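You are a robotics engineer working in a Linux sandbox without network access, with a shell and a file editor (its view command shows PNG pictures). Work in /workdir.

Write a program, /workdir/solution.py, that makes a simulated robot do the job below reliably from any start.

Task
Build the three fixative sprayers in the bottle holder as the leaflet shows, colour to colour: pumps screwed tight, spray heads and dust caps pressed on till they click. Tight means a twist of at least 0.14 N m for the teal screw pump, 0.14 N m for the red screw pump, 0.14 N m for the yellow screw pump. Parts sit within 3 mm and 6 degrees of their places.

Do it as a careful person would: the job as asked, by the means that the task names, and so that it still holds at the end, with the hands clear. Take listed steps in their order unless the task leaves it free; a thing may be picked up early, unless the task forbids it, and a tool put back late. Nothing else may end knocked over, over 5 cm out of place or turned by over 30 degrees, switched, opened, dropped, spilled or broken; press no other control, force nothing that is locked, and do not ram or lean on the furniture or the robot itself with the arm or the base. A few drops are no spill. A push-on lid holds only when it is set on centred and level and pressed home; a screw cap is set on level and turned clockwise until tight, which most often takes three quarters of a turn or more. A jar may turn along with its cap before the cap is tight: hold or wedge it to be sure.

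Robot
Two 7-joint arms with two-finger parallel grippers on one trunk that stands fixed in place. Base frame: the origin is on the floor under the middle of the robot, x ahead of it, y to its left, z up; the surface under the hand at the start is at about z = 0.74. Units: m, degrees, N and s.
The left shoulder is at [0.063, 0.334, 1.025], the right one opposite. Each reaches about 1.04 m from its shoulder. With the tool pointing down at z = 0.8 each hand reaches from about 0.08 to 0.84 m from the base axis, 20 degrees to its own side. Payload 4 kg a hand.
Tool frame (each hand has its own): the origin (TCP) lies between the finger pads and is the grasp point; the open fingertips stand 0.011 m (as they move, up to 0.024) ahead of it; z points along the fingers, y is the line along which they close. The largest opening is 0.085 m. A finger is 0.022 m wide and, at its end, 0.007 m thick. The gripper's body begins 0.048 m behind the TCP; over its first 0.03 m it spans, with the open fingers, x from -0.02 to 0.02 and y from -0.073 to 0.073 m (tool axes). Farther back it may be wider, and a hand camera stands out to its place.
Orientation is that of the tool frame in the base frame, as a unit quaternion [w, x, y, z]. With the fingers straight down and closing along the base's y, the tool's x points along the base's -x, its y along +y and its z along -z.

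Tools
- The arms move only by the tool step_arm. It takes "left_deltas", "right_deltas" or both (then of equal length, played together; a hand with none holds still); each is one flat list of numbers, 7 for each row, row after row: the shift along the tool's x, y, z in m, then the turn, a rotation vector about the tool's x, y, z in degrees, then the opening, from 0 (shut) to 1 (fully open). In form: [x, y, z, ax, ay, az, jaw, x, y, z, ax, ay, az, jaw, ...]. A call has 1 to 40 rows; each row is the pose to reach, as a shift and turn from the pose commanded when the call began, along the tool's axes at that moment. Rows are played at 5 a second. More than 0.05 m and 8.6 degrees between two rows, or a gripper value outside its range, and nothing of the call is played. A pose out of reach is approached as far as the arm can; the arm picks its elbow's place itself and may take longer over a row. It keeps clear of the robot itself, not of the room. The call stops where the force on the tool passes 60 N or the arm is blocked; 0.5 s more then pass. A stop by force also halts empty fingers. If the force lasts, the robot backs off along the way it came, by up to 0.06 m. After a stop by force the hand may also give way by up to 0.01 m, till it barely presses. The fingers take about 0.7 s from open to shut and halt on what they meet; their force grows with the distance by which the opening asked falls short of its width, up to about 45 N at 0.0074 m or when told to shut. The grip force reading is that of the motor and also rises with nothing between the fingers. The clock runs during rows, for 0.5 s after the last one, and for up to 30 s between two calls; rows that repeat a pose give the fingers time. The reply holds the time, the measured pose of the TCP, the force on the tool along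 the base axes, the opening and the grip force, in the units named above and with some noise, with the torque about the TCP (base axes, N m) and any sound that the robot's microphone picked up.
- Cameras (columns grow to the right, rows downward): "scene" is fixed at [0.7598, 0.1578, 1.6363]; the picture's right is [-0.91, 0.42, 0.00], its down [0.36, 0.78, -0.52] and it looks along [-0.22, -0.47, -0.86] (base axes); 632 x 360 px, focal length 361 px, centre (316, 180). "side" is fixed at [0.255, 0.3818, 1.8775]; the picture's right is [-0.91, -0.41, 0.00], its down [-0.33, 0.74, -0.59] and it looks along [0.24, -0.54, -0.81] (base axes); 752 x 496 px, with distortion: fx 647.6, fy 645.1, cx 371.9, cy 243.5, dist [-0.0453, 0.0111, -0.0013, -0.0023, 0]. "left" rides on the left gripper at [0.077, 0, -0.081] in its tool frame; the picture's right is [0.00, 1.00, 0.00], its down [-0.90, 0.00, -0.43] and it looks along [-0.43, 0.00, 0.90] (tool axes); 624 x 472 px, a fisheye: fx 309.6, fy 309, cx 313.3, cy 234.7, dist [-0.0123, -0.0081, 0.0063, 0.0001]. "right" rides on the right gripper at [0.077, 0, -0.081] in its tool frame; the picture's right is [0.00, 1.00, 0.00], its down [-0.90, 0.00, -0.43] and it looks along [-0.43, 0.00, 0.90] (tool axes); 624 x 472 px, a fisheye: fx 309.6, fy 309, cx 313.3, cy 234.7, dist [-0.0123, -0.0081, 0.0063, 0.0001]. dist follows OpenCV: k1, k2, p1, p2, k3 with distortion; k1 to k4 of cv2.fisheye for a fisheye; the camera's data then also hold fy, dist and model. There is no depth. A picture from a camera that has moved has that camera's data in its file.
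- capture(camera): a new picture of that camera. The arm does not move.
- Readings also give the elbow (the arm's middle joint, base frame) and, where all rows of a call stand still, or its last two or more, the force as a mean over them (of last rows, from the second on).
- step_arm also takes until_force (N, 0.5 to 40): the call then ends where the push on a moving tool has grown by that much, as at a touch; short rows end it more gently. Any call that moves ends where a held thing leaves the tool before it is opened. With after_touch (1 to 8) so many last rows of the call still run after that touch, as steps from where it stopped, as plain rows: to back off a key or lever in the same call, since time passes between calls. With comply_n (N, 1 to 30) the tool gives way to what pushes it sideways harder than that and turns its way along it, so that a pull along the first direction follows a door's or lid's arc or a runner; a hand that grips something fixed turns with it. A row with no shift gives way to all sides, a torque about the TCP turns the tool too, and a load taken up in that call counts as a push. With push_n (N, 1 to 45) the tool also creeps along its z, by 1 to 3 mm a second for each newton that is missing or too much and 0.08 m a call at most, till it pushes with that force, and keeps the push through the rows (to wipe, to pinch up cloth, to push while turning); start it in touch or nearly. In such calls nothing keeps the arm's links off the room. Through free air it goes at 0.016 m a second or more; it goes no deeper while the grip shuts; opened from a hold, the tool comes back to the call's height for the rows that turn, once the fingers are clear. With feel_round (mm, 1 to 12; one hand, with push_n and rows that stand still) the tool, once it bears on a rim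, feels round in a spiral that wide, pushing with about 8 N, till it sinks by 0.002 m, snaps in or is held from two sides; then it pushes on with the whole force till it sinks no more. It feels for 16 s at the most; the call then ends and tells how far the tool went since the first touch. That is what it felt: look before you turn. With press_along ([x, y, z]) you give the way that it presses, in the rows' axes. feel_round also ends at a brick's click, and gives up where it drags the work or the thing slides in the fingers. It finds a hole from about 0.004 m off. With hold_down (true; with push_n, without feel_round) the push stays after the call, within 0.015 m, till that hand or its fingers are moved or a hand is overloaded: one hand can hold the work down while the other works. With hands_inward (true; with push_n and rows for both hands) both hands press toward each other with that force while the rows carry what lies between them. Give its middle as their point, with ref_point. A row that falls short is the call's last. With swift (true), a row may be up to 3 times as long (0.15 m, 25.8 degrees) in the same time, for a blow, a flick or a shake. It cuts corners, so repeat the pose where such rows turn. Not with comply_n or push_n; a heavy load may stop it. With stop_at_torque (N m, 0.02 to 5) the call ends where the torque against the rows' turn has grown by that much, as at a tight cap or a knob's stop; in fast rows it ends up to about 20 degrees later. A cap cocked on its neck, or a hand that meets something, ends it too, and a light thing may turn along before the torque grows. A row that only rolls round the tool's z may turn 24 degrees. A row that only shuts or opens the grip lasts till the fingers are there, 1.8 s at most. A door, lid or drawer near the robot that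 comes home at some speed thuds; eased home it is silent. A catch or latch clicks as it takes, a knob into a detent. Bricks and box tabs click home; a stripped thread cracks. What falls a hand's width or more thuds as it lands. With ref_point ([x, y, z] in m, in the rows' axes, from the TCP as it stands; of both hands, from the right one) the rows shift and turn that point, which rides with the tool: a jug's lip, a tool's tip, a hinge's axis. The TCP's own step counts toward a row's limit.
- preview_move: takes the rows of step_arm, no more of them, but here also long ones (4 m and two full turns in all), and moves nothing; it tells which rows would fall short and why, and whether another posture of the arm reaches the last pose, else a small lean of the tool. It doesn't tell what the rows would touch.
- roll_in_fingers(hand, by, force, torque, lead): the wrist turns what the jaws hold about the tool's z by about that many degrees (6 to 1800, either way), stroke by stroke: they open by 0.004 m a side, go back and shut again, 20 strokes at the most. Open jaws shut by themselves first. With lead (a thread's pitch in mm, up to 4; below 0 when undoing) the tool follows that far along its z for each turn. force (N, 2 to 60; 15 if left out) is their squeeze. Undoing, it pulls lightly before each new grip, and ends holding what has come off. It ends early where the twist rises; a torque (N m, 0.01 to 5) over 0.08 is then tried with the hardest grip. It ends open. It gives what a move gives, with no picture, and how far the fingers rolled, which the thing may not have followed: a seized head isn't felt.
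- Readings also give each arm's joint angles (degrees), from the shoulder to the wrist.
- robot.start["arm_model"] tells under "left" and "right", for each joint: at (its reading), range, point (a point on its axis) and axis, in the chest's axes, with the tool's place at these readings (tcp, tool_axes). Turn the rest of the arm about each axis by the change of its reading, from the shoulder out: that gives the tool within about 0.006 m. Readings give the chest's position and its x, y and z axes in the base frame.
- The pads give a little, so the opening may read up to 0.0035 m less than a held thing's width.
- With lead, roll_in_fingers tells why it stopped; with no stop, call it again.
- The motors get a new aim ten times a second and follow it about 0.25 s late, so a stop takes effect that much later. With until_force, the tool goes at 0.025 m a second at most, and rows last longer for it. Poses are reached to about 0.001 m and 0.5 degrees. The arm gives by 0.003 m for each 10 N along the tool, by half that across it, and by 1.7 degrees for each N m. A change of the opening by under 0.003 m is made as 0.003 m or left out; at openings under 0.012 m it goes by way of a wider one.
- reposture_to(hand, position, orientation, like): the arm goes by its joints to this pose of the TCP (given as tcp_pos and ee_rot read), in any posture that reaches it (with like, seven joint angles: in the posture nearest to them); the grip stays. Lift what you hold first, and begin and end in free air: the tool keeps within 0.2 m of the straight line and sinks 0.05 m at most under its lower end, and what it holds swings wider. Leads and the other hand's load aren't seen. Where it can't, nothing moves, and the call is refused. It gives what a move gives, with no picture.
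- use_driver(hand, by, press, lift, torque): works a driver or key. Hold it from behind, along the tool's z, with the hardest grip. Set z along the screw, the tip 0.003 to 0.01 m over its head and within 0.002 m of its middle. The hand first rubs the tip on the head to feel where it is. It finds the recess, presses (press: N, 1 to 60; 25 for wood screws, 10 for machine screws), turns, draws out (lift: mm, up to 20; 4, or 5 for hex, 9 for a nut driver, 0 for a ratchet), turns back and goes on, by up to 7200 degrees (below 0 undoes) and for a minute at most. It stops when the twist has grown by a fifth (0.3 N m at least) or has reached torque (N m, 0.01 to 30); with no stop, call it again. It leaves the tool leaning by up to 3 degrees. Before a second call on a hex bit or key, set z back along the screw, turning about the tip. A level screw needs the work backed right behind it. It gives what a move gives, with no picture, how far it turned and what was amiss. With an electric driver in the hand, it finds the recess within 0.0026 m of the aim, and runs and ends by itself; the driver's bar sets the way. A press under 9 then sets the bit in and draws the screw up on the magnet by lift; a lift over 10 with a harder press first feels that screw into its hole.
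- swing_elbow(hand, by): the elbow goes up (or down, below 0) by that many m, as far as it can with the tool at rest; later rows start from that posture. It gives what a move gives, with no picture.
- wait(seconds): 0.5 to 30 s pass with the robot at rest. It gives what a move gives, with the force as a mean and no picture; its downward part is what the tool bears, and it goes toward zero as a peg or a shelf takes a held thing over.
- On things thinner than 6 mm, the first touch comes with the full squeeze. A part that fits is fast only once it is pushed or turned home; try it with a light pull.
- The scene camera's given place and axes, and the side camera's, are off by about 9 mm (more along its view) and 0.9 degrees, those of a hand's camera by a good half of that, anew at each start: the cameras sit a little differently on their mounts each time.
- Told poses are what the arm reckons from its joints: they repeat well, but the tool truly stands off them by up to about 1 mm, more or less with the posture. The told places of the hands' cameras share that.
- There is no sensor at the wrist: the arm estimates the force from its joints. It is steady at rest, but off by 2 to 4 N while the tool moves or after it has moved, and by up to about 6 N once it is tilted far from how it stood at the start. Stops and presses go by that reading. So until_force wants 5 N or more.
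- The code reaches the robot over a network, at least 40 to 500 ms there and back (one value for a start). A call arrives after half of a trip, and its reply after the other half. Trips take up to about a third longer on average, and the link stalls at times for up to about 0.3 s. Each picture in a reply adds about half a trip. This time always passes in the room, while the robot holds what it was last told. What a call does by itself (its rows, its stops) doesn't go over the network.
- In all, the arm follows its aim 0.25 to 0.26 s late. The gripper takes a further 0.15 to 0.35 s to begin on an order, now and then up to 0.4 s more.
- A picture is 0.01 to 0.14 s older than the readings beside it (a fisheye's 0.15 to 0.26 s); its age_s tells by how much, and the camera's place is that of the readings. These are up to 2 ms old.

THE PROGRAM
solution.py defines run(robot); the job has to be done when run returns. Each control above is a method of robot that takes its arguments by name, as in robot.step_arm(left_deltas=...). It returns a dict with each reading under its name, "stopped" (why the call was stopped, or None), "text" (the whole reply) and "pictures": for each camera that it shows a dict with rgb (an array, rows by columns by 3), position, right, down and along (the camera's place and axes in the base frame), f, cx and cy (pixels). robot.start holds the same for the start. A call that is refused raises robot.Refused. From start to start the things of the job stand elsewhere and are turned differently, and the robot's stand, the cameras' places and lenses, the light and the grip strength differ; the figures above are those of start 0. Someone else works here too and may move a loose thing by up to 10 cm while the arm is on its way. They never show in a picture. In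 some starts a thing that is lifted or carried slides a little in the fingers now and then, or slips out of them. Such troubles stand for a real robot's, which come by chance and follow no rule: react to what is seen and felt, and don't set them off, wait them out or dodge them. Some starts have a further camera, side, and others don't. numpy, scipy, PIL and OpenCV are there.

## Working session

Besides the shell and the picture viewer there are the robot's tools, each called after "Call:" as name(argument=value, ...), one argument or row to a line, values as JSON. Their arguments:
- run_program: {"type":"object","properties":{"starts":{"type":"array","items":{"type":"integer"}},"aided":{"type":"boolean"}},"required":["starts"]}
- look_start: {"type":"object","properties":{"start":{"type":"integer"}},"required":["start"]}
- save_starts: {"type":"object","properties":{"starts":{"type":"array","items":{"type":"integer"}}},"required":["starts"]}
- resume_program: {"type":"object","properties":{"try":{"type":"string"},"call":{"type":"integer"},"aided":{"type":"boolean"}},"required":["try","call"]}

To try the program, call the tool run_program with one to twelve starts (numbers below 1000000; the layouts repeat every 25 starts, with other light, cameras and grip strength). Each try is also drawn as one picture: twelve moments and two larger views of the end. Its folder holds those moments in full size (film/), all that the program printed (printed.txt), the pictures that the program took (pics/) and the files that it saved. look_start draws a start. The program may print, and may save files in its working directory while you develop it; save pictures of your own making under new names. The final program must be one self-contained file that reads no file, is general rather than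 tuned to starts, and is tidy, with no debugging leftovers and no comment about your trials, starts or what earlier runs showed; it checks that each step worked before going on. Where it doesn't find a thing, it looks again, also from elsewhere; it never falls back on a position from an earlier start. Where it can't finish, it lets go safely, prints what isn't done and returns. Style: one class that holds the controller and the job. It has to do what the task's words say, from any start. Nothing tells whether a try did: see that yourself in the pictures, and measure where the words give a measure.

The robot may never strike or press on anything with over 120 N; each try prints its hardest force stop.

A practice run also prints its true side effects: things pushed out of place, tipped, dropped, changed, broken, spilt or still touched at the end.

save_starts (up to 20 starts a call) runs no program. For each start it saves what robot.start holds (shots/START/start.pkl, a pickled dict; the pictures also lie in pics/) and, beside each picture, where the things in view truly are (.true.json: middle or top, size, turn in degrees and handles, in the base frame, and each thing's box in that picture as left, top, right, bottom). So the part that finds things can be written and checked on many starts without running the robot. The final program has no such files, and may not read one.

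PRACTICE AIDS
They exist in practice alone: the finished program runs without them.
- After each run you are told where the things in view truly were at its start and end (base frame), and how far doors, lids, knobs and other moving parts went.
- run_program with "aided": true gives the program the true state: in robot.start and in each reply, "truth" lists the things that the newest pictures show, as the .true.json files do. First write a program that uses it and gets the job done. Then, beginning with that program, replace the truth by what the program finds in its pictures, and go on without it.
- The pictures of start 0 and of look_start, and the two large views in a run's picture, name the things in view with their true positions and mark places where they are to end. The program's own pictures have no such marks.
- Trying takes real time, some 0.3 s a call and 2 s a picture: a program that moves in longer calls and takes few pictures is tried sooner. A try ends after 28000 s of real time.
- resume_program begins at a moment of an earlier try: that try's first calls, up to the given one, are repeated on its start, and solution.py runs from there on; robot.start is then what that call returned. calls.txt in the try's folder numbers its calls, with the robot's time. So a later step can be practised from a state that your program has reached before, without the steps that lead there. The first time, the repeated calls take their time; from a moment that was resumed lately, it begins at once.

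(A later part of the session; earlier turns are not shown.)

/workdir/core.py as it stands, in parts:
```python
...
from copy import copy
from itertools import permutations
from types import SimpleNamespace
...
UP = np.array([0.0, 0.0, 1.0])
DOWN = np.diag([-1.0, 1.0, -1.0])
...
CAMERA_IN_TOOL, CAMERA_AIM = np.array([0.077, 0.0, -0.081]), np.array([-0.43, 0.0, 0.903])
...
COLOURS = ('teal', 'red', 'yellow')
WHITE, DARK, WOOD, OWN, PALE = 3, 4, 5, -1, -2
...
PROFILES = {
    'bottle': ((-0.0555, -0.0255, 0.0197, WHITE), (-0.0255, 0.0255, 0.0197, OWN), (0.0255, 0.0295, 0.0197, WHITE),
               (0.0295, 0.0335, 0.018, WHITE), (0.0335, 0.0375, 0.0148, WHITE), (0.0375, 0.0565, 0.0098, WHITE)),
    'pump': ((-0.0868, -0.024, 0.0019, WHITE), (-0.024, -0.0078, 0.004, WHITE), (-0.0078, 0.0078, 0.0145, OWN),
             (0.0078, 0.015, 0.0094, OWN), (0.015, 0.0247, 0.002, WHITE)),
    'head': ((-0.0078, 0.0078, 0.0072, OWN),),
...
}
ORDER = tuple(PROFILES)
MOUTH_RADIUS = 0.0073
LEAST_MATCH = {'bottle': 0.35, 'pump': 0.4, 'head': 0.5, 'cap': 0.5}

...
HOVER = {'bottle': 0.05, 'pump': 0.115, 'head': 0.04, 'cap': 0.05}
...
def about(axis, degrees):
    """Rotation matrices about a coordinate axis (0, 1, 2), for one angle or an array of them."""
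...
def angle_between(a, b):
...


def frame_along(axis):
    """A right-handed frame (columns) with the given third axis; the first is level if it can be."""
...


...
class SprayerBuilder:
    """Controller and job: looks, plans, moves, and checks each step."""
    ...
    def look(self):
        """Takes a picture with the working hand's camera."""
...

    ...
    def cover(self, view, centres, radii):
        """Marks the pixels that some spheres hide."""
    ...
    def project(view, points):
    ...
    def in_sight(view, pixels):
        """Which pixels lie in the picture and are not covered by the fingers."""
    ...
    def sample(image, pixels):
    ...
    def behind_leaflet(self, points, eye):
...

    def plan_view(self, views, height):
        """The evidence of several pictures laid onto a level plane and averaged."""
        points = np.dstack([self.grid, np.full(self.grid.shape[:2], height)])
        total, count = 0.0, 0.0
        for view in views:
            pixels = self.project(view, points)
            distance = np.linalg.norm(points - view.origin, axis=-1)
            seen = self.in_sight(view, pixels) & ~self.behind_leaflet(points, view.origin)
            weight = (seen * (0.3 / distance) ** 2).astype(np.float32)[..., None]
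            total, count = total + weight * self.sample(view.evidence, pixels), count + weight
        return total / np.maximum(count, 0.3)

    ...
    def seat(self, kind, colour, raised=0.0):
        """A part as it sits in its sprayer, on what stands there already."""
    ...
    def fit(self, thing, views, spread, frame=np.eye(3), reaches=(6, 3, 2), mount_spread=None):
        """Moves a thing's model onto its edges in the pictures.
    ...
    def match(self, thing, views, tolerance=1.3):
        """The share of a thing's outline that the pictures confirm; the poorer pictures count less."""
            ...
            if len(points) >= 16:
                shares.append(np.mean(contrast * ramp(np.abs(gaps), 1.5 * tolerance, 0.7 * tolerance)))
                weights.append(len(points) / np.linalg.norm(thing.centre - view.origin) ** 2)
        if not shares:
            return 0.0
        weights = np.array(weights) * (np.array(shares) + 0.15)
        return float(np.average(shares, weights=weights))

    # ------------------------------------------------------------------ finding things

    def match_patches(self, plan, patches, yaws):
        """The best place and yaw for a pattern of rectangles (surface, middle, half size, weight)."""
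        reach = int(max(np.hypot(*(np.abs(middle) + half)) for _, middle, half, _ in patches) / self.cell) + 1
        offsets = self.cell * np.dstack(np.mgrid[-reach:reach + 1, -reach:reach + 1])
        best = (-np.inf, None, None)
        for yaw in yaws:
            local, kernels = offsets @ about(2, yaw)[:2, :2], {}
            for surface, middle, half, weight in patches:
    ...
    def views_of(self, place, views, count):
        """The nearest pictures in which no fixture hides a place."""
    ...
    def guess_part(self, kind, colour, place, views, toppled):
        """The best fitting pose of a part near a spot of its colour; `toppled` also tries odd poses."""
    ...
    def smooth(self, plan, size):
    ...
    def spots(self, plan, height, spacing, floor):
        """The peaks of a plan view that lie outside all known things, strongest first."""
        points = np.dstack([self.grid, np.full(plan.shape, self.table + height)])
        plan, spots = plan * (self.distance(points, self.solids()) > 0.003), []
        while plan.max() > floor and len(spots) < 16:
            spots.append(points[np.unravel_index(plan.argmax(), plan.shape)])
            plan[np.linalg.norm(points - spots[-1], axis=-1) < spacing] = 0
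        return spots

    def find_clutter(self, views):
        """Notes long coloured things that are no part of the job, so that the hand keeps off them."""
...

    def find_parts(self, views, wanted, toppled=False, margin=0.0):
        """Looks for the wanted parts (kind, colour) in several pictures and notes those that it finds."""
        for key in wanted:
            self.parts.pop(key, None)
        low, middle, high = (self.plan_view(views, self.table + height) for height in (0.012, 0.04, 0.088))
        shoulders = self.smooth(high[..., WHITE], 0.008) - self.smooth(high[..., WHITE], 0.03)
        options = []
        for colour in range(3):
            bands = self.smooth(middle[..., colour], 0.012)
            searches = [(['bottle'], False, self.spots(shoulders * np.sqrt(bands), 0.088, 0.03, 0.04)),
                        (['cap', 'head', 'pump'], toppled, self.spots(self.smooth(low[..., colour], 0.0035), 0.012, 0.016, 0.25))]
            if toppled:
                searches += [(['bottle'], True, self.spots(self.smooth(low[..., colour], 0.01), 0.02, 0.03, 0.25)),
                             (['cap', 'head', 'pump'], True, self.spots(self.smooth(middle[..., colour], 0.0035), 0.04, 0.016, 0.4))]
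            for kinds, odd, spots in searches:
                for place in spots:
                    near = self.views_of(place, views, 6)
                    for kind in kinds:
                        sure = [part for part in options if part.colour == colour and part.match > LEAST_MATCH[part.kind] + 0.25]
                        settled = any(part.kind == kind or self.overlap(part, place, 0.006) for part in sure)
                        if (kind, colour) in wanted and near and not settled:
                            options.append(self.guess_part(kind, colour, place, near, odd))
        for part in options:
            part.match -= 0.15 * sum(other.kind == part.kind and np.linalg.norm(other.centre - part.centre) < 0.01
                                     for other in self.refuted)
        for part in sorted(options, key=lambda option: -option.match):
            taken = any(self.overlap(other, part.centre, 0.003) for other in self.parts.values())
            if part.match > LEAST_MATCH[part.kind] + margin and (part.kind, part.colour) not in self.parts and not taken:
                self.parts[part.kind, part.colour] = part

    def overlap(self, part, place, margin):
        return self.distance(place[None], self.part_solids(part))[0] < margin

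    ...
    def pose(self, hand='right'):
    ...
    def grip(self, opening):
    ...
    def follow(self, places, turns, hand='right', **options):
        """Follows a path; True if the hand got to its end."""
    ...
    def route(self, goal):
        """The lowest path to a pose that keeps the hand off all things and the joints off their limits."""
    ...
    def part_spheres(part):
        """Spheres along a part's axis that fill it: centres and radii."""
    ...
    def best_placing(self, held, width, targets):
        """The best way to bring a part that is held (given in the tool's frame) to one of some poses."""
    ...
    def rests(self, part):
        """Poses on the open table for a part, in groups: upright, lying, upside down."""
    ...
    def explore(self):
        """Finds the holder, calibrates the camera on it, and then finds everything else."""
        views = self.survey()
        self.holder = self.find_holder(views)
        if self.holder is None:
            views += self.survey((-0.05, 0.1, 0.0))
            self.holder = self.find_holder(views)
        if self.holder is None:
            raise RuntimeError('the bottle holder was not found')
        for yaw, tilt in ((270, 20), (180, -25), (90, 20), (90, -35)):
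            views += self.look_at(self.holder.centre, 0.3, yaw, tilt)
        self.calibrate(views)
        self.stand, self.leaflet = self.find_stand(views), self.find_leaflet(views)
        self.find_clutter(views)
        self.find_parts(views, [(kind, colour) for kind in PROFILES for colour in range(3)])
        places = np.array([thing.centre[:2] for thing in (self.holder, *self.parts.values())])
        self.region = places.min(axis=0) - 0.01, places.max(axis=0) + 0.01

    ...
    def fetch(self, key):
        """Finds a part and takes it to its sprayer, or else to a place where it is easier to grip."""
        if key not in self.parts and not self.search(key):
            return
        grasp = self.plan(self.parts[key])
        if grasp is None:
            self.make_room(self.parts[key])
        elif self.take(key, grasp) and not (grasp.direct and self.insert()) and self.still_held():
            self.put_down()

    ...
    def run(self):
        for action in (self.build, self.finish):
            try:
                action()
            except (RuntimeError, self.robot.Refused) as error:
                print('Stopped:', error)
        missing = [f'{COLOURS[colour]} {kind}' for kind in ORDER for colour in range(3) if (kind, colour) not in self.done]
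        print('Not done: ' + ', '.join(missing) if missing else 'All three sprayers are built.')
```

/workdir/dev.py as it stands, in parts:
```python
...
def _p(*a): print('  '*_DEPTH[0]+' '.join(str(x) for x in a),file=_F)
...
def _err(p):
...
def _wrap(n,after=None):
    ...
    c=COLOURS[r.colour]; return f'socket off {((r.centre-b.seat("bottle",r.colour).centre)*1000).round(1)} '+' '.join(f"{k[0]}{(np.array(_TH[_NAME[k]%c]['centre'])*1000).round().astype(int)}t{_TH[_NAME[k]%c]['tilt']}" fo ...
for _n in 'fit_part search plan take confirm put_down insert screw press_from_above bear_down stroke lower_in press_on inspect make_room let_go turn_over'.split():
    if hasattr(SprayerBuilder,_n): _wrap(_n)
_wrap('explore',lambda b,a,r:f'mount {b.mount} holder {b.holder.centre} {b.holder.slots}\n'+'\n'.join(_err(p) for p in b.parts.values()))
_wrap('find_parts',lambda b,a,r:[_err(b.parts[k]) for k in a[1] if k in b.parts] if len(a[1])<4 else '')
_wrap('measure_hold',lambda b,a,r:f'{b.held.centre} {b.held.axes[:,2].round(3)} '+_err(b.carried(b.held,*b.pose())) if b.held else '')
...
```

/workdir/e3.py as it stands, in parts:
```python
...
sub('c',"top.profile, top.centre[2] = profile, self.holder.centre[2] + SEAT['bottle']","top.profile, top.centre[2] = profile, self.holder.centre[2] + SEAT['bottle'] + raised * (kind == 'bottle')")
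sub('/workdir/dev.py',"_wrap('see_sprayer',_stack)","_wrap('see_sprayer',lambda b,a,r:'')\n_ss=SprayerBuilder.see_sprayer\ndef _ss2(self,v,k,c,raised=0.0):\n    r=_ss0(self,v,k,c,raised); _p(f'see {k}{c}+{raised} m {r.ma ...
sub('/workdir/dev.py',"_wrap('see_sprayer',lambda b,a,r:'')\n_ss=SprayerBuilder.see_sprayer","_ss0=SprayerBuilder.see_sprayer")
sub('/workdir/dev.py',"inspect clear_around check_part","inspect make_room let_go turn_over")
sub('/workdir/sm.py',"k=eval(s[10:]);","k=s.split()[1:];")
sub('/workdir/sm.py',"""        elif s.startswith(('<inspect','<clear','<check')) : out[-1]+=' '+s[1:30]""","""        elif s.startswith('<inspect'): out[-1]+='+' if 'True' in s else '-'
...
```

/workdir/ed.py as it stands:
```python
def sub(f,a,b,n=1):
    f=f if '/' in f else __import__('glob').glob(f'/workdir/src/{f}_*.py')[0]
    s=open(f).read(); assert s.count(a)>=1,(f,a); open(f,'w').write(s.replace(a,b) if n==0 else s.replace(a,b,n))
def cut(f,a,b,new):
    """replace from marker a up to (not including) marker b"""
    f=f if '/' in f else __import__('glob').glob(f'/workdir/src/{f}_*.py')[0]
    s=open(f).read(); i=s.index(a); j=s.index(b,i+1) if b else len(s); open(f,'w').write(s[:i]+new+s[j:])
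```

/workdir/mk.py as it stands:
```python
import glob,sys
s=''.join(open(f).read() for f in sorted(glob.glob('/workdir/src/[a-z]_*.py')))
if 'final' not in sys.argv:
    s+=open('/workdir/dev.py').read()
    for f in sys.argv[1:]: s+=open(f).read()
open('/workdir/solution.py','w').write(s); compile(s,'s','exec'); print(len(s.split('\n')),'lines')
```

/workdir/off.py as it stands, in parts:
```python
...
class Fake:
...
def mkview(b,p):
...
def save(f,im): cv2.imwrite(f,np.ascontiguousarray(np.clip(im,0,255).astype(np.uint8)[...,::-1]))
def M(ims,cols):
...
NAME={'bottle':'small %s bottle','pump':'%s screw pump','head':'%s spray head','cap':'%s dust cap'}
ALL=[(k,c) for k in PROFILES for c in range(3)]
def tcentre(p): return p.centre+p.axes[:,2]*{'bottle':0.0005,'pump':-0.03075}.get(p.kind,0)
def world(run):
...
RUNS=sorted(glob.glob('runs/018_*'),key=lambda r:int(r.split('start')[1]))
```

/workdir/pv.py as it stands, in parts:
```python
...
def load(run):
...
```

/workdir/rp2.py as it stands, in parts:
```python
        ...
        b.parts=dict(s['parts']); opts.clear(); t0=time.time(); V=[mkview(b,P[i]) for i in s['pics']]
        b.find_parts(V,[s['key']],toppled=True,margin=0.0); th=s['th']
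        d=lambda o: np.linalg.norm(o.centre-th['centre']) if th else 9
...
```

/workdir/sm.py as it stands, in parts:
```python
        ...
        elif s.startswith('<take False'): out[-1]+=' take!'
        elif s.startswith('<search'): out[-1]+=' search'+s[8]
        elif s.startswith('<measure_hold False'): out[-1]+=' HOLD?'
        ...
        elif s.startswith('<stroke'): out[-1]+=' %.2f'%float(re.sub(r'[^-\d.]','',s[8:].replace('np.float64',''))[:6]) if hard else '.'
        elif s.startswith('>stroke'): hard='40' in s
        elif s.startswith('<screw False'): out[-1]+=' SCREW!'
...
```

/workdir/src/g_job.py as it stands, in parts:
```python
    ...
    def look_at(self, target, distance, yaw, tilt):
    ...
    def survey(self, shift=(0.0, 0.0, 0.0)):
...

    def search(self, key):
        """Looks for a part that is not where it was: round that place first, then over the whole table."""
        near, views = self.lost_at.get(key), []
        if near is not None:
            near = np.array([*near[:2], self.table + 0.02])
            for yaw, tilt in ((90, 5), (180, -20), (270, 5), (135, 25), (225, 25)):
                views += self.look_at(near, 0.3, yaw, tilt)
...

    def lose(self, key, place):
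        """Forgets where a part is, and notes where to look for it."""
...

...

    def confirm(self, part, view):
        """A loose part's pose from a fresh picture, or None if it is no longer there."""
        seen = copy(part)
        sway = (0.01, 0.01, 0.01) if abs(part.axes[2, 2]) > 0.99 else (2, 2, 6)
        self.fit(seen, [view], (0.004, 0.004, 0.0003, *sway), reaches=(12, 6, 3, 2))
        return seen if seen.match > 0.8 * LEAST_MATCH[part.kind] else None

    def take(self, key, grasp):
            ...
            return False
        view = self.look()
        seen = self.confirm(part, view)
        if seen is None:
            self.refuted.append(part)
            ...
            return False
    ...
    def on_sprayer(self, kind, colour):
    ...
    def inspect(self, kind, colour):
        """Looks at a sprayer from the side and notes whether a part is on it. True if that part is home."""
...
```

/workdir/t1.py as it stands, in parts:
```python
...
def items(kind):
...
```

```bash
cd /workdir && cat > e5.py <<'EOF'
from ed import *
sub('a',"MOUTH_RADIUS = 0.0073\n","BORES = {'bottle': 0.0073, 'head': 0.003, 'cap': 0.011}\n")
sub('c',"MOUTH_RADIUS","BORES['bottle']")
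sub('c','''    # ------------------------------------------------------------------ finding things
''','''    def hollowness(self, part, end, views):
        """How much more vivid than its middle the rim of an end (1, -1) of a head or cap is, if that end shows."""
        (_, half, radius, _), bore, ratios = part.profile[0], BORES[part.kind], []
        outward, circle = end * part.axes[:, 2], about(2, np.arange(0, 360, 15))[:, :, 0] @ part.axes.T
        radii = np.concatenate([np.linspace(0.1, 0.7, 4) * bore, np.linspace(bore - 0.0005, radius, 6)])
        for view in views:
            face = self.fit(copy(part), [view], (0.001, 0.001, 0.001, 2, 2, 2), reaches=(3, 2)).centre + half * outward
            pixels = self.project(view, face + radii[:, None, None] * circle)
            if angle_between(view.origin - face, outward) < 65 and self.in_sight(view, pixels).all():
                vivid = np.ptp(self.sample(view.rgb, pixels), axis=-1) + 3
                rim = vivid[4:, circle[:, 2] < 0.3].max(axis=0)
                ratios.append(np.median(rim) / np.percentile(vivid[:4], 20))
        return max(ratios, default=1.12)

    # ------------------------------------------------------------------ finding things
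''')
cut('d','    def find_parts(self','    def overlap(self','''    def without_known(self, view):
        """A picture in which the sprayers and the parts whose places are known are hidden."""
        view = copy(view)
        for part in (*self.parts.values(), *self.sprayers.values()):
            centres, radii = self.part_spheres(part)
            self.cover(view, centres, 1.1 * radii)
        return view

    def find_parts(self, views, wanted, toppled=False):
        """Looks for the wanted parts (kind, colour) in several pictures and notes those that it finds."""
        for key in wanted:
            self.parts.pop(key, None)
        views, options = [self.without_known(view) for view in views], []
        low, middle, high = (self.plan_view(views, self.table + height) for height in (0.012, 0.04, 0.088))
        shoulders = self.smooth(high[..., WHITE], 0.008) - self.smooth(high[..., WHITE], 0.03)
        for colour in range(3):
            small, bands = ('cap', 'head', 'pump'), self.smooth(middle[..., colour], 0.012)
            spots = [(['bottle'], False, place) for place in self.spots(shoulders * np.sqrt(bands), 0.088, 0.03, 0.04)]
            searches = [(small, low, 0.0035, (0.012, 0.016, 0.2))]
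            searches += [(['bottle'], low, 0.01, (0.02, 0.03, 0.25)), (small, middle, 0.0035, (0.04, 0.016, 0.4))] * toppled
            for kinds, plan, size, limits in searches:
                spots += [(kinds, toppled, place) for place in self.spots(self.smooth(plan[..., colour], size), *limits)]
            for kinds, odd, place in spots:
                near = self.views_of(place, views, 6)
                for kind in kinds:
                    settled = any(part.colour == colour and part.match > LEAST_MATCH[part.kind] + 0.25
                                  and (part.kind == kind or self.overlap(part, place, 0.006)) for part in options)
                    if (kind, colour) in wanted and near and not settled:
                        part = self.guess_part(kind, colour, place, near, odd)
                        part.match -= 0.3 * sum(other.kind == kind and np.linalg.norm(other.centre - part.centre) < 0.015
                                                for other in self.refuted)
                        options.append(part)
        for part in sorted(options, key=lambda option: -option.match):
            taken = any(self.overlap(other, part.centre, 0.003) for other in self.parts.values())
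            if part.match > LEAST_MATCH[part.kind] and (part.kind, part.colour) not in self.parts and not taken:
                self.parts[part.kind, part.colour] = part

''')
cut('g','    def search(self, key):','    def lose(self','''    def close_view(self, part, heading):
        """A list with a near picture of a part, looking about along a heading; empty if none can be had."""
        solids = self.solids(without=[part])
        for distance, tilt, aside in product((0.18, 0.25), (28, 15, 0, -20), (0, 25, -25)):
            aim = about(2, heading + aside) @ about(1, -tilt) @ DOWN @ CAMERA_AIM
            if self.distance(part.centre - np.linspace(0.02, distance, 20)[:, None] * aim, solids).min() > 0.006:
                views = self.look_at(part.centre, distance, heading + aside, tilt)
                if views:
                    return views
        return []

    def examine(self, key):
        """Checks a loose part from close by, and which way round it is. False if it is not there."""
        part = self.parts[key]
        standing = abs(part.axes[2, 2]) > 0.99
        heading = 90 if standing else np.degrees(np.arctan2(part.axes[1, 2], part.axes[0, 2]))
        views = self.close_view(part, heading) + self.close_view(part, heading + 180)
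        seen = self.confirm(part, views) if views else None
        if seen is None:
            self.refuted.append(self.parts.pop(key))
            return False
        if part.kind in ('head', 'cap') and self.hollowness(seen, 1, views) > self.hollowness(seen, -1, views):
            seen.axes = frame_along(-seen.axes[:, 2])
        self.parts[key] = seen
        return True

    def spot(self, key, views):
        """Finds a part in pictures, along with the parts that have moved, and examines it."""
        moved = [other for other, part in self.parts.items()
                 if any(np.linalg.norm(view.origin - part.centre) < 0.36 for view in self.views_of(part.centre, views, 1))
                 and self.match(part, self.views_of(part.centre, views, 4)) < 0.6 * LEAST_MATCH[part.kind]]
        for other in moved:
            self.lose(other, self.parts[other].centre)
        for _ in range(3):
            self.find_parts(views, [key, *moved], toppled=True)
            if key not in self.parts or self.examine(key):
                break
        return key in self.parts

    def search(self, key):
        """Looks for a part that is not where it was: round that place first, then over the whole table."""
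        near, views = self.lost_at.get(key), []
        if near is not None:
            near = np.array([*near[:2], self.table + 0.02])
            for yaw, tilt in ((90, 5), (180, -20), (270, 5), (135, 25), (225, 25)):
                views += self.look_at(near, 0.3, yaw, tilt)
            if views and self.spot(key, views):
                return True
            if np.linalg.norm((near - self.seat(*key).centre)[:2]) < 0.04:
                self.inspect(*key)
        for shift in ((0.0, 0.0, 0.0), (-0.16, -0.12, -0.03)):
            if not self.on_sprayer(*key):
                views += self.survey(shift)
                if views and self.spot(key, views):
                    return True
        return False

''')
sub('g','''    def confirm(self, part, view):
        """A loose part's pose from a fresh picture, or None if it is no longer there."""''','''    def confirm(self, part, views):
        """A loose part's pose from fresh pictures, or None if it is no longer there."""''')
sub('g',"self.fit(seen, [view], (0.004, 0.004, 0.0003, *sway), reaches=(12, 6, 3, 2))","self.fit(seen, views, (0.004, 0.004, 0.0003 * len(views) ** 2, *sway), reaches=(12, 6, 3, 2))")
sub('g','''        view = self.look()
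        seen = self.confirm(part, view)
''','''        seen = self.confirm(part, [self.look()])
''')
sub('a',"from itertools import permutations","from itertools import permutations, product")
EOF
python3 e5.py; sed -n '/def put_down/,/def let_go/p' src/g_job.py
```

```text
    def put_down(self):
        """Lays the held part on the open table."""
        for targets in self.rests(self.held):
            placing = self.best_placing(self.held, self.held.width, targets)
            if placing and self.travel(placing.place + 0.05 * UP, placing.turn):
                self.move(placing.place - 0.003 * UP, placing.turn, stride=0.005, until_force=6)
                if self.still_held():
                    self.parts[self.held.kind, self.held.colour] = placing.target
                    self.release(placing.opening)
            if not self.still_held():
                return
        self.let_go()

    def let_go(self):
```

```bash
cd /workdir && cat > e6.py <<'EOF'
from ed import *
cut('g','    def spot(self, key, views):','    def lose(self','''    def spot(self, key, views):
        """Looks in pictures for all parts that are missing or have moved. True if a certain one is found."""
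        for other, part in self.parts.items():
            near = self.views_of(part.centre, views, 4)
            if near and np.linalg.norm(near[0].origin - part.centre) < 0.36 and self.match(part, near) < 0.35:
                self.lost_at[other] = part.centre
        for _ in range(3):
            doubtful = {other: part for other, part in self.parts.items() if other in self.lost_at}
            self.find_parts(views, [other for other in PARTS if not self.on_sprayer(*other)
                                    and (other in doubtful or other not in self.parts)], toppled=True)
            self.parts = {**doubtful, **self.parts}
            if key not in self.parts or self.examine(key):
                break
        return key in self.parts

    def search(self, key):
        """Looks for a part that is not where it was: round that place first, then over the whole table."""
        near, views = np.array([*self.lost_at[key][:2], self.table + 0.02]), []
        for yaw, tilt in ((90, 5), (180, -20), (270, 5), (135, 25), (225, 25)):
            views += self.look_at(near, 0.3, yaw, tilt)
        if views and self.spot(key, views):
            return True
        if np.linalg.norm((near - self.seat(*key).centre)[:2]) < 0.04:
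            self.inspect(*key)
        for shift in ((0.0, 0.0, 0.0), (-0.16, -0.12, -0.03)):
            if not self.on_sprayer(*key):
                views += self.survey(shift)
                if views and self.spot(key, views):
                    return True
                self.lost_at.update({other: part.centre for other, part in self.parts.items() if other[1] == key[1]})
        return False

    def locate(self, key):
        """Makes sure of a loose part's place. False if it is not found."""
        return (key in self.parts and (key not in self.lost_at or self.examine(key))) or self.search(key)

''')
sub('g','''        self.parts[key] = seen
        return True

    def spot''','''        self.parts[key] = seen
        del self.lost_at[key]
        return True

    def spot''')
sub('g',"""        self.find_parts(views, [(kind, colour) for kind in PROFILES for colour in range(3)])
""","""        self.find_parts(views, PARTS)
        self.lost_at = {key: self.holder.centre for key in PARTS if key not in self.parts}
""")
sub('a',"ORDER = tuple(PROFILES)\n","ORDER = tuple(PROFILES)\nPARTS = tuple(product(ORDER, range(3)))\n")
sub('g',"""        if key not in self.parts and not self.search(key):
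""","""        if not self.locate(key):
""")
sub('g',"""                    self.parts[self.held.kind, self.held.colour] = placing.target
""","""                    self.parts[key], self.lost_at[key] = placing.target, placing.target.centre
""")
sub('g','''open table."""
        for targets in self.rests(self.held):''','''open table."""
        key = self.held.kind, self.held.colour
        for targets in self.rests(self.held):''')
sub('g',"""for kind in ORDER for colour in range(3) if (kind, colour) not in self.done]""","""for kind, colour in PARTS if (kind, colour) not in self.done]""")
sub('/workdir/dev.py',"turn_over'","examine'")
sub('/workdir/dev.py',"[_err(b.parts[k]) for k in a[1] if k in b.parts] if len(a[1])<4","[_err(b.parts[k]) for k in a[1] if k in b.parts] if len(a[1])<12")
sub('/workdir/dev.py',"_mh0=","_wrap('hollowness')\n_mh0=")
sub('/workdir/sm.py',"        elif s.startswith('<search')","        elif s.startswith('<examine'): out[-1]+=' ex'+s[9]\n        elif s.startswith('FORCED'): out[-1]+=' FORCED#'+n\n        elif s.startswith('<search')")
sub('/workdir/sm.py',"hard='40' in s","hard='45' in s")
sub('/workdir/rp2.py',",margin=0.0","")
EOF
python3 e6.py
cat >> rp2.py <<'EOF'
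EOF
(python3 rp2.py 023_start1 023_start3 > o1.txt & python3 rp2.py 023_start6 023_start9 > o2.txt; wait); cat o1.txt o2.txt | grep -v "true \[\(0.9.\?\|1.0\)\] false \[\]" | cut -c1-200
cat > tor3.py <<'EOF'
from pv import *
D=pickle.load(open('ori.pkl','rb'))
b=SprayerBuilder(Fake(1)); b.table=0.7385
for d in D:
    p=d['part']; t=d['th']['tilt']; V=d['views'][-2:] if t<10 or t>170 else d['views']
    s=b.confirm(p,V)
    w=b.part(p.kind,p.colour,p.centre,UP if 80<t<100 else [1,0,0]); b.fit(w,V,(.004,.004,.001,2,2,6),reaches=(12,6,3,2))
    o=b.part('cap' if p.kind=='head' else 'head',p.colour,p.centre,p.axes[:,2]); b.fit(o,V,(.004,.004,.001,2,2,6),reaches=(12,6,3,2))
    print(p.kind,t,s and '%.2f'%s.match,'wrong %.2f %.2f'%(w.match,o.match),'hol',s and [round(float(b.hollowness(s,e,V)),2) for e in (1,-1)],end=' ; ')
EOF
python3 tor3.py
```

```text
start1 ('cap', 0) 56 ([0.604, -0.169, 0.754], 180) true [0.61, 0.34, 0.38, 0.27, 0.49, 0.43, 0.42] false [] 12 4s
start1 ('cap', 0) 123 ([0.604, -0.169, 0.754], 180) true [0.58, 0.44, 0.43, 0.35, 0.39] false [] 12 4s
start1 ('cap', 2) 160 ([0.47, -0.234, 0.754], 180) true [0.76] false [] 2 4s
start3 ('head', 0) 80 ([0.487, -0.044, 0.748], 0) true [0.78] false [] 1 3s
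start3 ('head', 2) 115 ([0.483, -0.136, 0.748], 0) true [0.87] false [] 1 3s
start3 ('cap', 0) 127 ([0.707, -0.106, 0.754], 180) true [0.62, 0.63, 0.4, 0.42, 0.62, 0.33] false [([0.74, -0.55, 0.77], 0.9), ([0.58, -0.27, 0.76], 0.57), ([0.58, -0.24, 0.77], 0.52)] 14 4s
start6 ('head', 0) 24 ([0.151, -0.107, 0.053], 90) true [] false [([0.61, -0.23, 0.77], 0.58), ([0.62, -0.19, 0.77], 0.52)] 5 3s
start6 ('head', 1) 49 ([0.582, -0.265, 0.747], 90) true [] false [([0.82, 0.14, 0.75], 0.84), ([0.76, 0.15, 0.75], 0.64), ([0.8, 0.14, 0.75], 0.63)] 10 3s
start6 ('head', 0) 102 ([0.151, -0.107, 0.053], 90) true [] false [([0.61, -0.23, 0.77], 0.51)] 6 4s
start6 ('head', 2) 126 ([0.277, 0.137, 0.747], 90) true [0.86] false [] 3 3s
start6 ('cap', 0) 137 ([0.542, -0.187, 0.754], 180) true [0.64, 0.6, 0.3, 0.52, 0.43, 0.56, 0.64] false [] 12 4s
start9 ('cap', 0) 53 None true [] false [([0.46, -0.12, 0.75], 0.78)] 1 3s
start9 ('cap', 1) 65 None true [] false [([0.64, -0.03, 0.75], 0.98)] 1 3s
start9 ('cap', 2) 77 None true [] false [([0.56, -0.07, 0.75], 0.95)] 1 3s
start9 ('head', 0) 88 None true [] false [([0.45, -0.33, 0.75], 0.92)] 1 3s
start9 ('head', 1) 99 None true [] false [([0.56, -0.17, 0.75], 0.94)] 1 3s
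start9 ('head', 2) 106 ([0.55, -0.264, 0.748], 180) true [] false [([0.57, -0.32, 0.75], 0.92)] 1 3s
start9 ('cap', 0) 114 ([0.549, -0.426, 0.754], 180) true [0.66, 0.67, 0.61, 0.57, 0.58, 0.48] false [] 10 3s
start9 ('cap', 2) 142 None true [] false [([0.58, -0.08, 0.75], 0.64), ([0.58, -0.08, 0.75], 0.64), ([0.58, -0.08, 0.75], 0.62)] 15 4s
head 0 0.82 wrong 0.44 0.14 hol [1.03, 1.12] ; head 90 0.99 wrong 0.85 0.21 hol [1.01, 1.46] ; head 90 0.98 wrong 0.87 0.21 hol [1.64, 0.99] ; cap 0 0.99 wrong 0.27 0.26 hol [0.96, 1.12] ; cap 180 0.63 wrong 0.22 0.34 hol [2.61, 1.12] ; cap 0 0.95 wrong 0.16 0.22 hol [1.0, 1.12] ; cap 90 0.96 wrong 0.66 0.30 hol [1.28, 0.94] ; head 90 0.98 wrong 0.89 0.20 hol [1.5, 1.06] ; head 0 1.00 wrong 0.89 0.21 hol [1.01, 1.12] ; cap 0 0.95 wrong 0.25 0.21 hol [0.98, 1.12] ; cap 180 0.87 wrong 0.25 0.26 hol [1.9, 1.12] ; head 0 0.71 wrong 0.52 0.13 hol [1.05, 1.12] ; head 90 0.98 wrong 0.88 0.21 hol [1.21, 1.02] ; head 90 0.91 wrong 0.72 0.14 hol [2.45, 1.01] ; cap 0 0.98 wrong 0.51 0.32 hol [0.96, 1.12] ; cap 90 0.99 wrong 0.60 0.30 hol [0.89, 1.12] ; cap 0 0.97 wrong 0.22 0.21 hol [0.95, 1.12] ; cap 90 0.86 wrong 0.54 0.33 hol [0.88, 1.57] ; head 0 0.70 wrong 0.32 0.09 hol [1.06, 1.12] ; head 90 0.97 wrong 0.86 0.15 hol [1.96, 1.0] ; head 0 0.91 wrong 0.29 0.12 hol [1.01, 1.12] ; cap 180 0.60 wrong 0.17 0.26 hol [2.92, 1.12] ; cap 0 0.95 wrong 0.59 0.30 hol [0.91, 1.12] ; cap 90 0.97 wrong 0.61 0.26 hol [1.09, 0.91] ; head 0 0.61 wrong 0.50 0.13 hol [1.03, 1.12] ; head 180 0.99 wrong 0.45 0.19 hol [2.86, 1.12] ; cap 0 0.98 wrong 0.39 0.24 hol [0.97, 1.12] ; cap 0 0.99 wrong 0.20 0.22 hol [0.9, 1.12] ; cap 0 0.98 wrong 0.56 0.24 hol [0.96, 1.12] ; head 90 0.95 wrong 0.85 0.19 hol [1.9, 1.05] ; cap 180 0.50 wrong 0.24 0.28 hol [2.84, 1.12] ; cap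 90 0.95 wrong 0.49 0.29 hol [1.68, 0.94] ; head 180 0.95 wrong 0.38 0.12 hol [2.36, 1.12] ; head 0 0.95 wrong 0.39 0.14 hol [1.02, 1.12] ; cap 0 0.99 wrong 0.40 0.29 hol [0.99, 1.12] ; cap 180 0.54 wrong 0.42 0.23 hol [2.66, 1.12] ; cap 90 0.96 wrong 0.64 0.23 hol [1.28, 0.88] ; 
```

```bash
cd /workdir && cat > e7.py <<'EOF'
from ed import *
sub('g','''        views = self.close_view(part, heading) + self.close_view(part, heading + 180)
        seen = self.confirm(part, views) if views else None
        if seen is None:
''','''        views = [view for turn in (0, 90, 180) for view in self.close_view(part, heading + turn)]
        seen = views and self.guess_part(*key, part.centre, views, part.kind != 'bottle' or not standing)
        if not seen or seen.match < 0.8 * LEAST_MATCH[part.kind]:
''')
sub('g','''    def confirm(self, part, views):
        """A loose part's pose from fresh pictures, or None if it is no longer there."""''','''    def confirm(self, part, view):
        """A loose part's pose from a fresh picture, or None if it is no longer there."""''')
sub('g',"self.fit(seen, views, (0.004, 0.004, 0.0003 * len(views) ** 2, *sway), reaches=(12, 6, 3, 2))","self.fit(seen, [view], (0.004, 0.004, 0.0003, *sway), reaches=(12, 6, 3, 2))")
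sub('g',"self.confirm(part, [self.look()])","self.confirm(part, self.look())")
EOF
python3 e7.py; cat > t4.py <<'EOF'
from pv import *
_,P=load('023_start6'); b,S=pickle.load(open('rs_023_start6.pkl','rb')); s=S[1]; b.parts=dict(s['parts'])
V=[b.without_known(mkview(b,P[i])) for i in s['pics']]; c=np.array(s['th']['centre']); ims=[]
for v in V:
    im=v.rgb*(0.5+0.5*v.free[...,None]); u=b.project(v,c).astype(int); cv2.circle(im,tuple(map(int,u)),16,(0,255,0)); ims.append(np.pad(im,((150,150),(150,150),(0,0)))[u[1]+30:u[1]+270,u[0]+30:u[0]+270])
low=b.smooth(b.plan_view(V,b.table+.012)[...,1],.0035); i=np.unravel_index(np.linalg.norm(b.grid-c[:2],axis=-1).argmin(),low.shape); print(low[i],len(b.views_of(c,V,6)),b.spots(low,.012,.016,.2))
save('m1.png',M(ims,5))
EOF
python3 t4.py
```

```text
0.72255546 5 [array([0.762, 0.138, 0.751]), array([0.78 , 0.138, 0.751]), array([0.798, 0.138, 0.751]), array([0.744, 0.141, 0.751]), array([0.723, 0.15 , 0.751]), array([0.681, 0.138, 0.751]), array([0.618, 0.138, 0.751]), array([0.708, 0.138, 0.751]), array([0.642, 0.138, 0.751]), array([0.816, 0.138, 0.751]), array([0.66 , 0.138, 0.751]), array([0.6  , 0.138, 0.751]), array([0.708, 0.156, 0.751]), array([0.756, 0.153, 0.751]), array([ 0.582, -0.267,  0.751]), array([0.582, 0.138, 0.751])]
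```

View /workdir/m1.png

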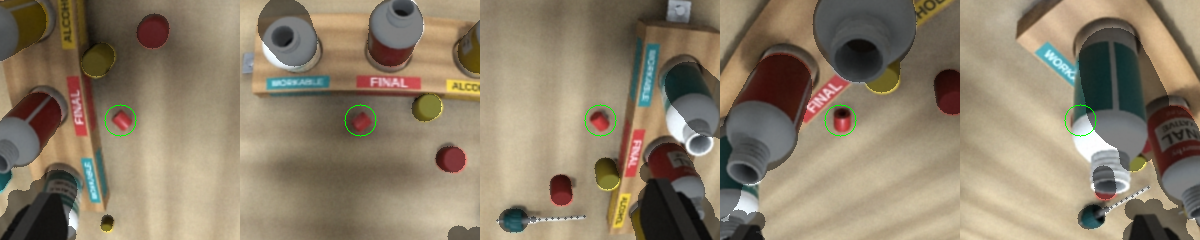

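```bash
cd /workdir && cat > e8.py <<'EOF'
from ed import *
sub('c','def plan_view(self, views, height):','def plan_view(self, views, height, farthest=np.inf):')
sub('c','seen = self.in_sight(view, pixels) & ~self.behind_leaflet(points, view.origin)','seen = self.in_sight(view, pixels) & ~self.behind_leaflet(points, view.origin) & (distance < farthest)')
sub('d','self.plan_view(views, self.table + height) for height in (0.012, 0.04, 0.088)','self.plan_view(views, self.table + height, 0.5) for height in (0.012, 0.04, 0.088)')
sub('d','len(spots) < 16','len(spots) < 24')
EOF
python3 e8.py; cat tfind.py
cat > x_slip.py <<'EOF'
_ins0=SprayerBuilder.insert; _TODROP=[]; _RNG=[]
def _ins1(self):
    if not _RNG:
        _RNG.append(np.random.default_rng(int(abs(self.mount[0])*1e8))); _TODROP.extend((k,int(_RNG[0].integers(3))) for k in ORDER)
    key=self.held.kind,self.held.colour
    if key in _TODROP:
        _TODROP.remove(key)
        pl=self.best_placing(self.held,self.held.width,[self.seat(*key)]); path=pl and self.route((pl.place+HOVER[key[0]]*UP,pl.turn))
        if path:
            n=int(_RNG[0].uniform(0,0.7)*len(path[0]))+1; self.follow(path[0][:n],path[1][:n])
        op=self.opening; _p('FORCED',key,self.pose()[0]); self.grip(self.held.width+0.015); self.grip(op); return False
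    return _ins0(self)
SprayerBuilder.insert=_ins1
EOF
python3 mk.py x_slip.py
```

```text
from off import *
for run in RUNS:
    b,V,th=world(run); t0=time.time(); b.find_parts(V,ALL); out=[]
    for k,c in ALL:
        p=b.parts.get((k,c)); T=np.array(th[NAME[k]%COLOURS[c]]['centre'])
        if p is None: out.append(f'{k}{c} MISSING'); continue
        wrong=[o.match for o in b.options if (o.kind,o.colour)==(k,c) and np.linalg.norm(tcentre(o)-T)>0.01]
        out.append(f'{k[0]}{np.linalg.norm(tcentre(p)-T)*1000:.0f}/{p.match*100:.0f}/{max(wrong+[0])*100:.0f}')
    print(run[14:],' '.join(out),len(b.options),round(time.time()-t0,1))
    pickle.dump((b.holder,b.stand,b.leaflet,b.parts,b.table),open(f'w{run[14:]}.pkl','wb'))
1505 lines
```

```bash
cd /workdir && cat > tfind.py <<'EOF'
from off import *
for run in RUNS[int(sys.argv[1])::2]:
    b,V,th=world(run); t0=time.time(); b.find_clutter(V); b.find_parts(V,ALL); out=[]
    for k,c in ALL:
        p=b.parts.get((k,c)); T=np.array(th[NAME[k]%COLOURS[c]]['centre'])
        out.append(f'{k}{c} MISSING' if p is None else f'{k[0]}{np.linalg.norm(tcentre(p)-T)*1000:.0f}/{p.match*100:.0f}')
    print(run[14:],' '.join(out),len(b.clutter),round(time.time()-t0,1))
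EOF
python3 tfind.py 0 > o1.txt & python3 tfind.py 1 > o2.txt; wait; cat o1.txt o2.txt
```

```text
0 b1/74 b1/78 b1/71 p2/84 p1/97 p2/95 h2/99 h2/99 h2/91 c3/81 c2/96 c1/97 1 3.3
2 b1/73 b1/69 b1/72 p2/96 p2/82 p1/93 h1/90 h1/99 h2/91 c3/82 c2/98 c1/81 1 3.2
5 b2/79 b3/73 b2/75 p0/93 p1/94 p1/93 h2/100 h2/89 h2/96 c3/88 c2/96 c2/97 1 2.9
7 b2/73 b2/78 b2/71 p2/94 p2/80 p1/94 h3/92 h3/91 h2/85 c3/91 c2/98 c2/98 1 2.8
9 b1/75 b1/76 b1/73 p1/95 p2/92 p1/93 h2/89 h1/96 h2/95 c2/96 c3/99 c2/98 1 2.7
11 b1/74 b2/63 b2/74 p1/84 p2/92 p5/75 h2/82 h2/99 h2/88 c2/99 c2/98 c2/92 1 2.9Traceback (most recent call last):
  File "/workdir/tfind.py", line 1, in <module>
    from off import *
  File "/workdir/off.py", line 29, in <module>
    ALL=[(k,c) for k in PROFILES for c in range(3)]
                        ^^^^^^^^
NameError: name 'PROFILES' is not defined
```

Call:
run_program(
  starts=[1,2,3,4],
  aided=true,
)

```text
start 1: the program ran to its end; ended at 1701 s after 711 calls; force stops 0; side effects: none; picture: runs/024_start1/film.png
truly, at the start (base frame, m): small teal bottle middle [0.727, -0.351, 0.796], turned 66.0 degrees; small red bottle middle [0.71, -0.199, 0.796], turned 166.0 degrees; small yellow bottle middle [0.517, -0.165, 0.796], turned 6.0 degrees; teal screw pump middle [0.498, -0.416, 0.753], turned 135.0 degrees; teal spray head middle [0.486, -0.212, 0.748], turned 4.0 degrees; teal dust cap middle [0.777, -0.635, 0.754], turned 126.0 degrees; red screw pump middle [0.618, -0.521, 0.753], turned -120.0 degrees; red spray head middle [0.466, -0.322, 0.748], turned 36.0 degrees; red dust cap middle [0.713, -0.261, 0.754], turned -72.0 degrees; yellow screw pump middle [0.553, -0.701, 0.753], turned 111.0 degrees; yellow spray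 head middle [0.519, -0.308, 0.748], turned -80.0 degrees; yellow dust cap middle [0.699, -0.739, 0.754], turned -87.0 degrees; pump stand middle [0.544, -0.571, 0.786], turned 16.0 degrees; red hand rest stick middle [0.634, 0.071, 0.758], turned 0.0 degrees
truly, at the end (base frame, m): small teal bottle middle [0.599, -0.255, 0.804], turned 169.0 degrees; small red bottle middle [0.599, -0.34, 0.804], turned -130.0 degrees; small yellow bottle middle [0.6, -0.424, 0.804], turned 116.0 degrees; teal screw pump middle [0.599, -0.255, 0.823], turned 28.0 degrees; teal spray head middle [0.599, -0.255, 0.88], turned 3.0 degrees; teal dust cap middle [0.599, -0.255, 0.878], turned 153.0 degrees; red screw pump middle [0.599, -0.34, 0.823], turned 3.0 degrees; red spray head middle [0.599, -0.34, 0.88], turned 35.0 degrees; red dust cap middle [0.599, -0.34, 0.878], turned -79.0 degrees; yellow screw pump middle [0.6, -0.424, 0.823], turned 50.0 degrees; yellow spray head middle [0.549, -0.353, 0.748], turned -48.0 degrees; yellow dust cap middle [0.699, -0.739, 0.754], turned -87.0 degrees; pump stand middle [0.544, -0.571, 0.786], turned 16.0 degrees; easel base middle [0.609, 0.45, 0.755], turned -90.0 degrees; ledge rail middle [0.634, 0.245, 0.766], turned 0.0 degrees; top rail middle [0.634, 0.188, 0.759], turned 0.0 degrees
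Not done: yellow head, yellow cap
calls 711 pics 145 clock 1700.6 real 1087 done 10

start 2: the program ran to its end; ended at 2817 s after 1158 calls; force stops 0; side effects: none; picture: runs/024_start2/film.png
truly, at the start (base frame, m): small teal bottle middle [0.5, -0.103, 0.796], turned 76.0 degrees; small red bottle middle [0.586, 0.039, 0.796], turned 88.0 degrees; small yellow bottle middle [0.606, -0.051, 0.796], turned 0.0 degrees; teal screw pump middle [0.716, -0.441, 0.753], turned 59.0 degrees; teal spray head middle [0.698, -0.187, 0.748], turned 89.0 degrees; teal dust cap middle [0.522, -0.637, 0.754], turned -15.0 degrees; red screw pump middle [0.568, -0.633, 0.753], turned 132.0 degrees; red spray head middle [0.669, -0.061, 0.748], turned 113.0 degrees; red dust cap middle [0.673, -0.257, 0.754], turned -13.0 degrees; yellow screw pump middle [0.663, -0.373, 0.753], turned -23.0 degrees; yellow spray head middle [0.721, -0.238, 0.748], turned -31.0 degrees; yellow dust cap middle [0.496, -0.179, 0.754], turned -75.0 degrees; pump stand middle [0.572, -0.579, 0.786], turned -16.0 degrees; red hand rest stick middle [0.634, 0.121, 0.758], turned 0.0 degrees; dust trough middle [0.634, 0.178, 0.763], turned 0.0 degrees
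truly, at the end (base frame, m): small teal bottle middle [0.599, -0.205, 0.804], turned 63.0 degrees; small red bottle middle [0.6, -0.289, 0.804], turned 85.0 degrees; small yellow bottle middle [0.6, -0.375, 0.804], turned 20.0 degrees; teal screw pump middle [0.599, -0.205, 0.823], turned 160.0 degrees; teal spray head middle [0.599, -0.205, 0.88], turned 169.0 degrees; teal dust cap middle [0.53, -0.589, 0.846], turned -3.0 degrees; red screw pump middle [0.6, -0.289, 0.823], turned 35.0 degrees; red spray head middle [0.6, -0.289, 0.88], turned 90.0 degrees; red dust cap middle [0.6, -0.289, 0.878], turned -20.0 degrees; yellow screw pump middle [0.6, -0.375, 0.823], turned -44.0 degrees; yellow spray head middle [0.778, -0.078, 0.747], turned -145.0 degrees; yellow dust cap middle [0.496, -0.179, 0.754], turned -75.0 degrees; pump stand middle [0.572, -0.579, 0.786], turned -16.0 degrees; ledge rail middle [0.634, 0.295, 0.766], turned 0.0 degrees; easel base middle [0.61, 0.5, 0.755], turned -90.0 degrees; top rail middle [0.634, 0.238, 0.759], turned 0.0 degrees
Not done: yellow head, teal cap, yellow cap
calls 1156 pics 361 clock 2817.0 real 1716 done 9

start 3: the program ran to its end; ended at 1442 s after 665 calls; force stops 0; side effects: none; picture: runs/024_start3/film.png
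truly, at the start (base frame, m): small teal bottle middle [0.497, -0.216, 0.796], turned -31.0 degrees; small red bottle middle [0.404, -0.231, 0.796], turned 88.0 degrees; small yellow bottle middle [0.556, -0.006, 0.796], turned -4.0 degrees; teal screw pump middle [0.777, -0.588, 0.753], turned 71.0 degrees; teal spray head middle [0.7, -0.351, 0.748], turned -87.0 degrees; teal dust cap middle [0.69, -0.4, 0.754], turned -120.0 degrees; red screw pump middle [0.521, -0.582, 0.753], turned -8.0 degrees; red spray head middle [0.408, -0.074, 0.748], turned -164.0 degrees; red dust cap middle [0.704, -0.268, 0.754], turned 35.0 degrees; yellow screw pump middle [0.567, -0.69, 0.753], turned 95.0 degrees; yellow spray head middle [0.436, -0.302, 0.748], turned 3.0 degrees; yellow dust cap middle [0.695, -0.497, 0.754], turned 19.0 degrees; pump stand middle [0.63, -0.608, 0.786], turned 0.0 degrees; red hand rest stick middle [0.634, 0.071, 0.758], turned 0.0 degrees; dust trough middle [0.634, 0.128, 0.763], turned 0.0 degrees; grey batten rest middle [0.635, 0.16, 0.749], turned -90.0 degrees
truly, at the end (base frame, m): small teal bottle middle [0.599, -0.254, 0.804], turned -25.0 degrees; small red bottle middle [0.598, -0.34, 0.804], turned -68.0 degrees; small yellow bottle middle [0.6, -0.425, 0.804], turned -78.0 degrees; teal screw pump middle [0.599, -0.254, 0.823], turned 33.0 degrees; teal spray head middle [0.599, -0.254, 0.88], turned -117.0 degrees; teal dust cap middle [0.599, -0.254, 0.878], turned -92.0 degrees; red screw pump middle [0.598, -0.34, 0.823], turned 166.0 degrees; red spray head middle [0.599, -0.34, 0.88], turned 171.0 degrees; red dust cap middle [0.598, -0.34, 0.878], turned 27.0 degrees; yellow screw pump middle [0.6, -0.425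, 0.823], turned 145.0 degrees; yellow spray head middle [0.6, -0.425, 0.88], turned -20.0 degrees; yellow dust cap middle [0.6, -0.425, 0.878], turned -104.0 degrees; easel base middle [0.61, 0.45, 0.755], turned -90.0 degrees; ledge rail middle [0.634, 0.245, 0.766], turned 0.0 degrees; pump stand middle [0.63, -0.608, 0.786], turned 0.0 degrees; top rail middle [0.634, 0.188, 0.759], turned 0.0 degrees
All three sprayers are built.
calls 664 pics 110 clock 1441.9 real 940 done 12

start 4: the program ran to its end; ended at 1601 s after 767 calls; force stops 0; side effects: none; picture: runs/024_start4/film.png
truly, at the start (base frame, m): small teal bottle middle [0.487, -0.008, 0.796], turned 8.0 degrees; small red bottle middle [0.67, -0.014, 0.796], turned 56.0 degrees; small yellow bottle middle [0.543, -0.075, 0.796], turned 111.0 degrees; teal screw pump middle [0.461, -0.346, 0.753], turned -116.0 degrees; teal spray head middle [0.691, -0.254, 0.748], turned -159.0 degrees; teal dust cap middle [0.517, -0.413, 0.754], turned 53.0 degrees; red screw pump middle [0.647, -0.479, 0.753], turned 117.0 degrees; red spray head middle [0.722, -0.303, 0.748], turned -37.0 degrees; red dust cap middle [0.475, -0.482, 0.754], turned 29.0 degrees; yellow screw pump middle [0.76, -0.648, 0.753], turned -6.0 degrees; yellow spray head middle [0.529, -0.464, 0.748], turned -105.0 degrees; yellow dust cap middle [0.376, -0.566, 0.754], turned 21.0 degrees; red hand rest stick middle [0.634, 0.071, 0.758], turned 0.0 degrees; pump stand middle [0.63, -0.608, 0.786], turned 0.0 degrees; dust trough middle [0.634, 0.128, 0.763], turned 0.0 degrees; grey batten rest middle [0.635, 0.16, 0.749], turned -90.0 degrees
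truly, at the end (base frame, m): small teal bottle middle [0.599, -0.255, 0.804], turned 17.0 degrees; small red bottle middle [0.599, -0.34, 0.804], turned -91.0 degrees; small yellow bottle middle [0.599, -0.425, 0.804], turned 73.0 degrees; teal screw pump middle [0.599, -0.255, 0.823], turned 106.0 degrees; teal spray head middle [0.599, -0.255, 0.88], turned 115.0 degrees; teal dust cap middle [0.599, -0.255, 0.878], turned -56.0 degrees; red screw pump middle [0.599, -0.34, 0.823], turned -80.0 degrees; red spray head middle [0.599, -0.34, 0.88], turned -34.0 degrees; red dust cap middle [0.599, -0.34, 0.878], turned 0.0 degrees; yellow screw pump middle [0.599, -0.425, 0.823], turned -98.0 degrees; yellow spray head middle [0.599, -0.425, 0.88], turned 7.0 degrees; yellow dust cap middle [0.599, -0.425, 0.878], turned 44.0 degrees; easel base middle [0.61, 0.45, 0.755], turned -90.0 degrees; ledge rail middle [0.634, 0.245, 0.766], turned 0.0 degrees; pump stand middle [0.63, -0.608, 0.786], turned 0.0 degrees; top rail middle [0.634, 0.188, 0.759], turned 0.0 degrees
All three sprayers are built.
calls 767 pics 118 clock 1601.2 real 1071 done 12
```

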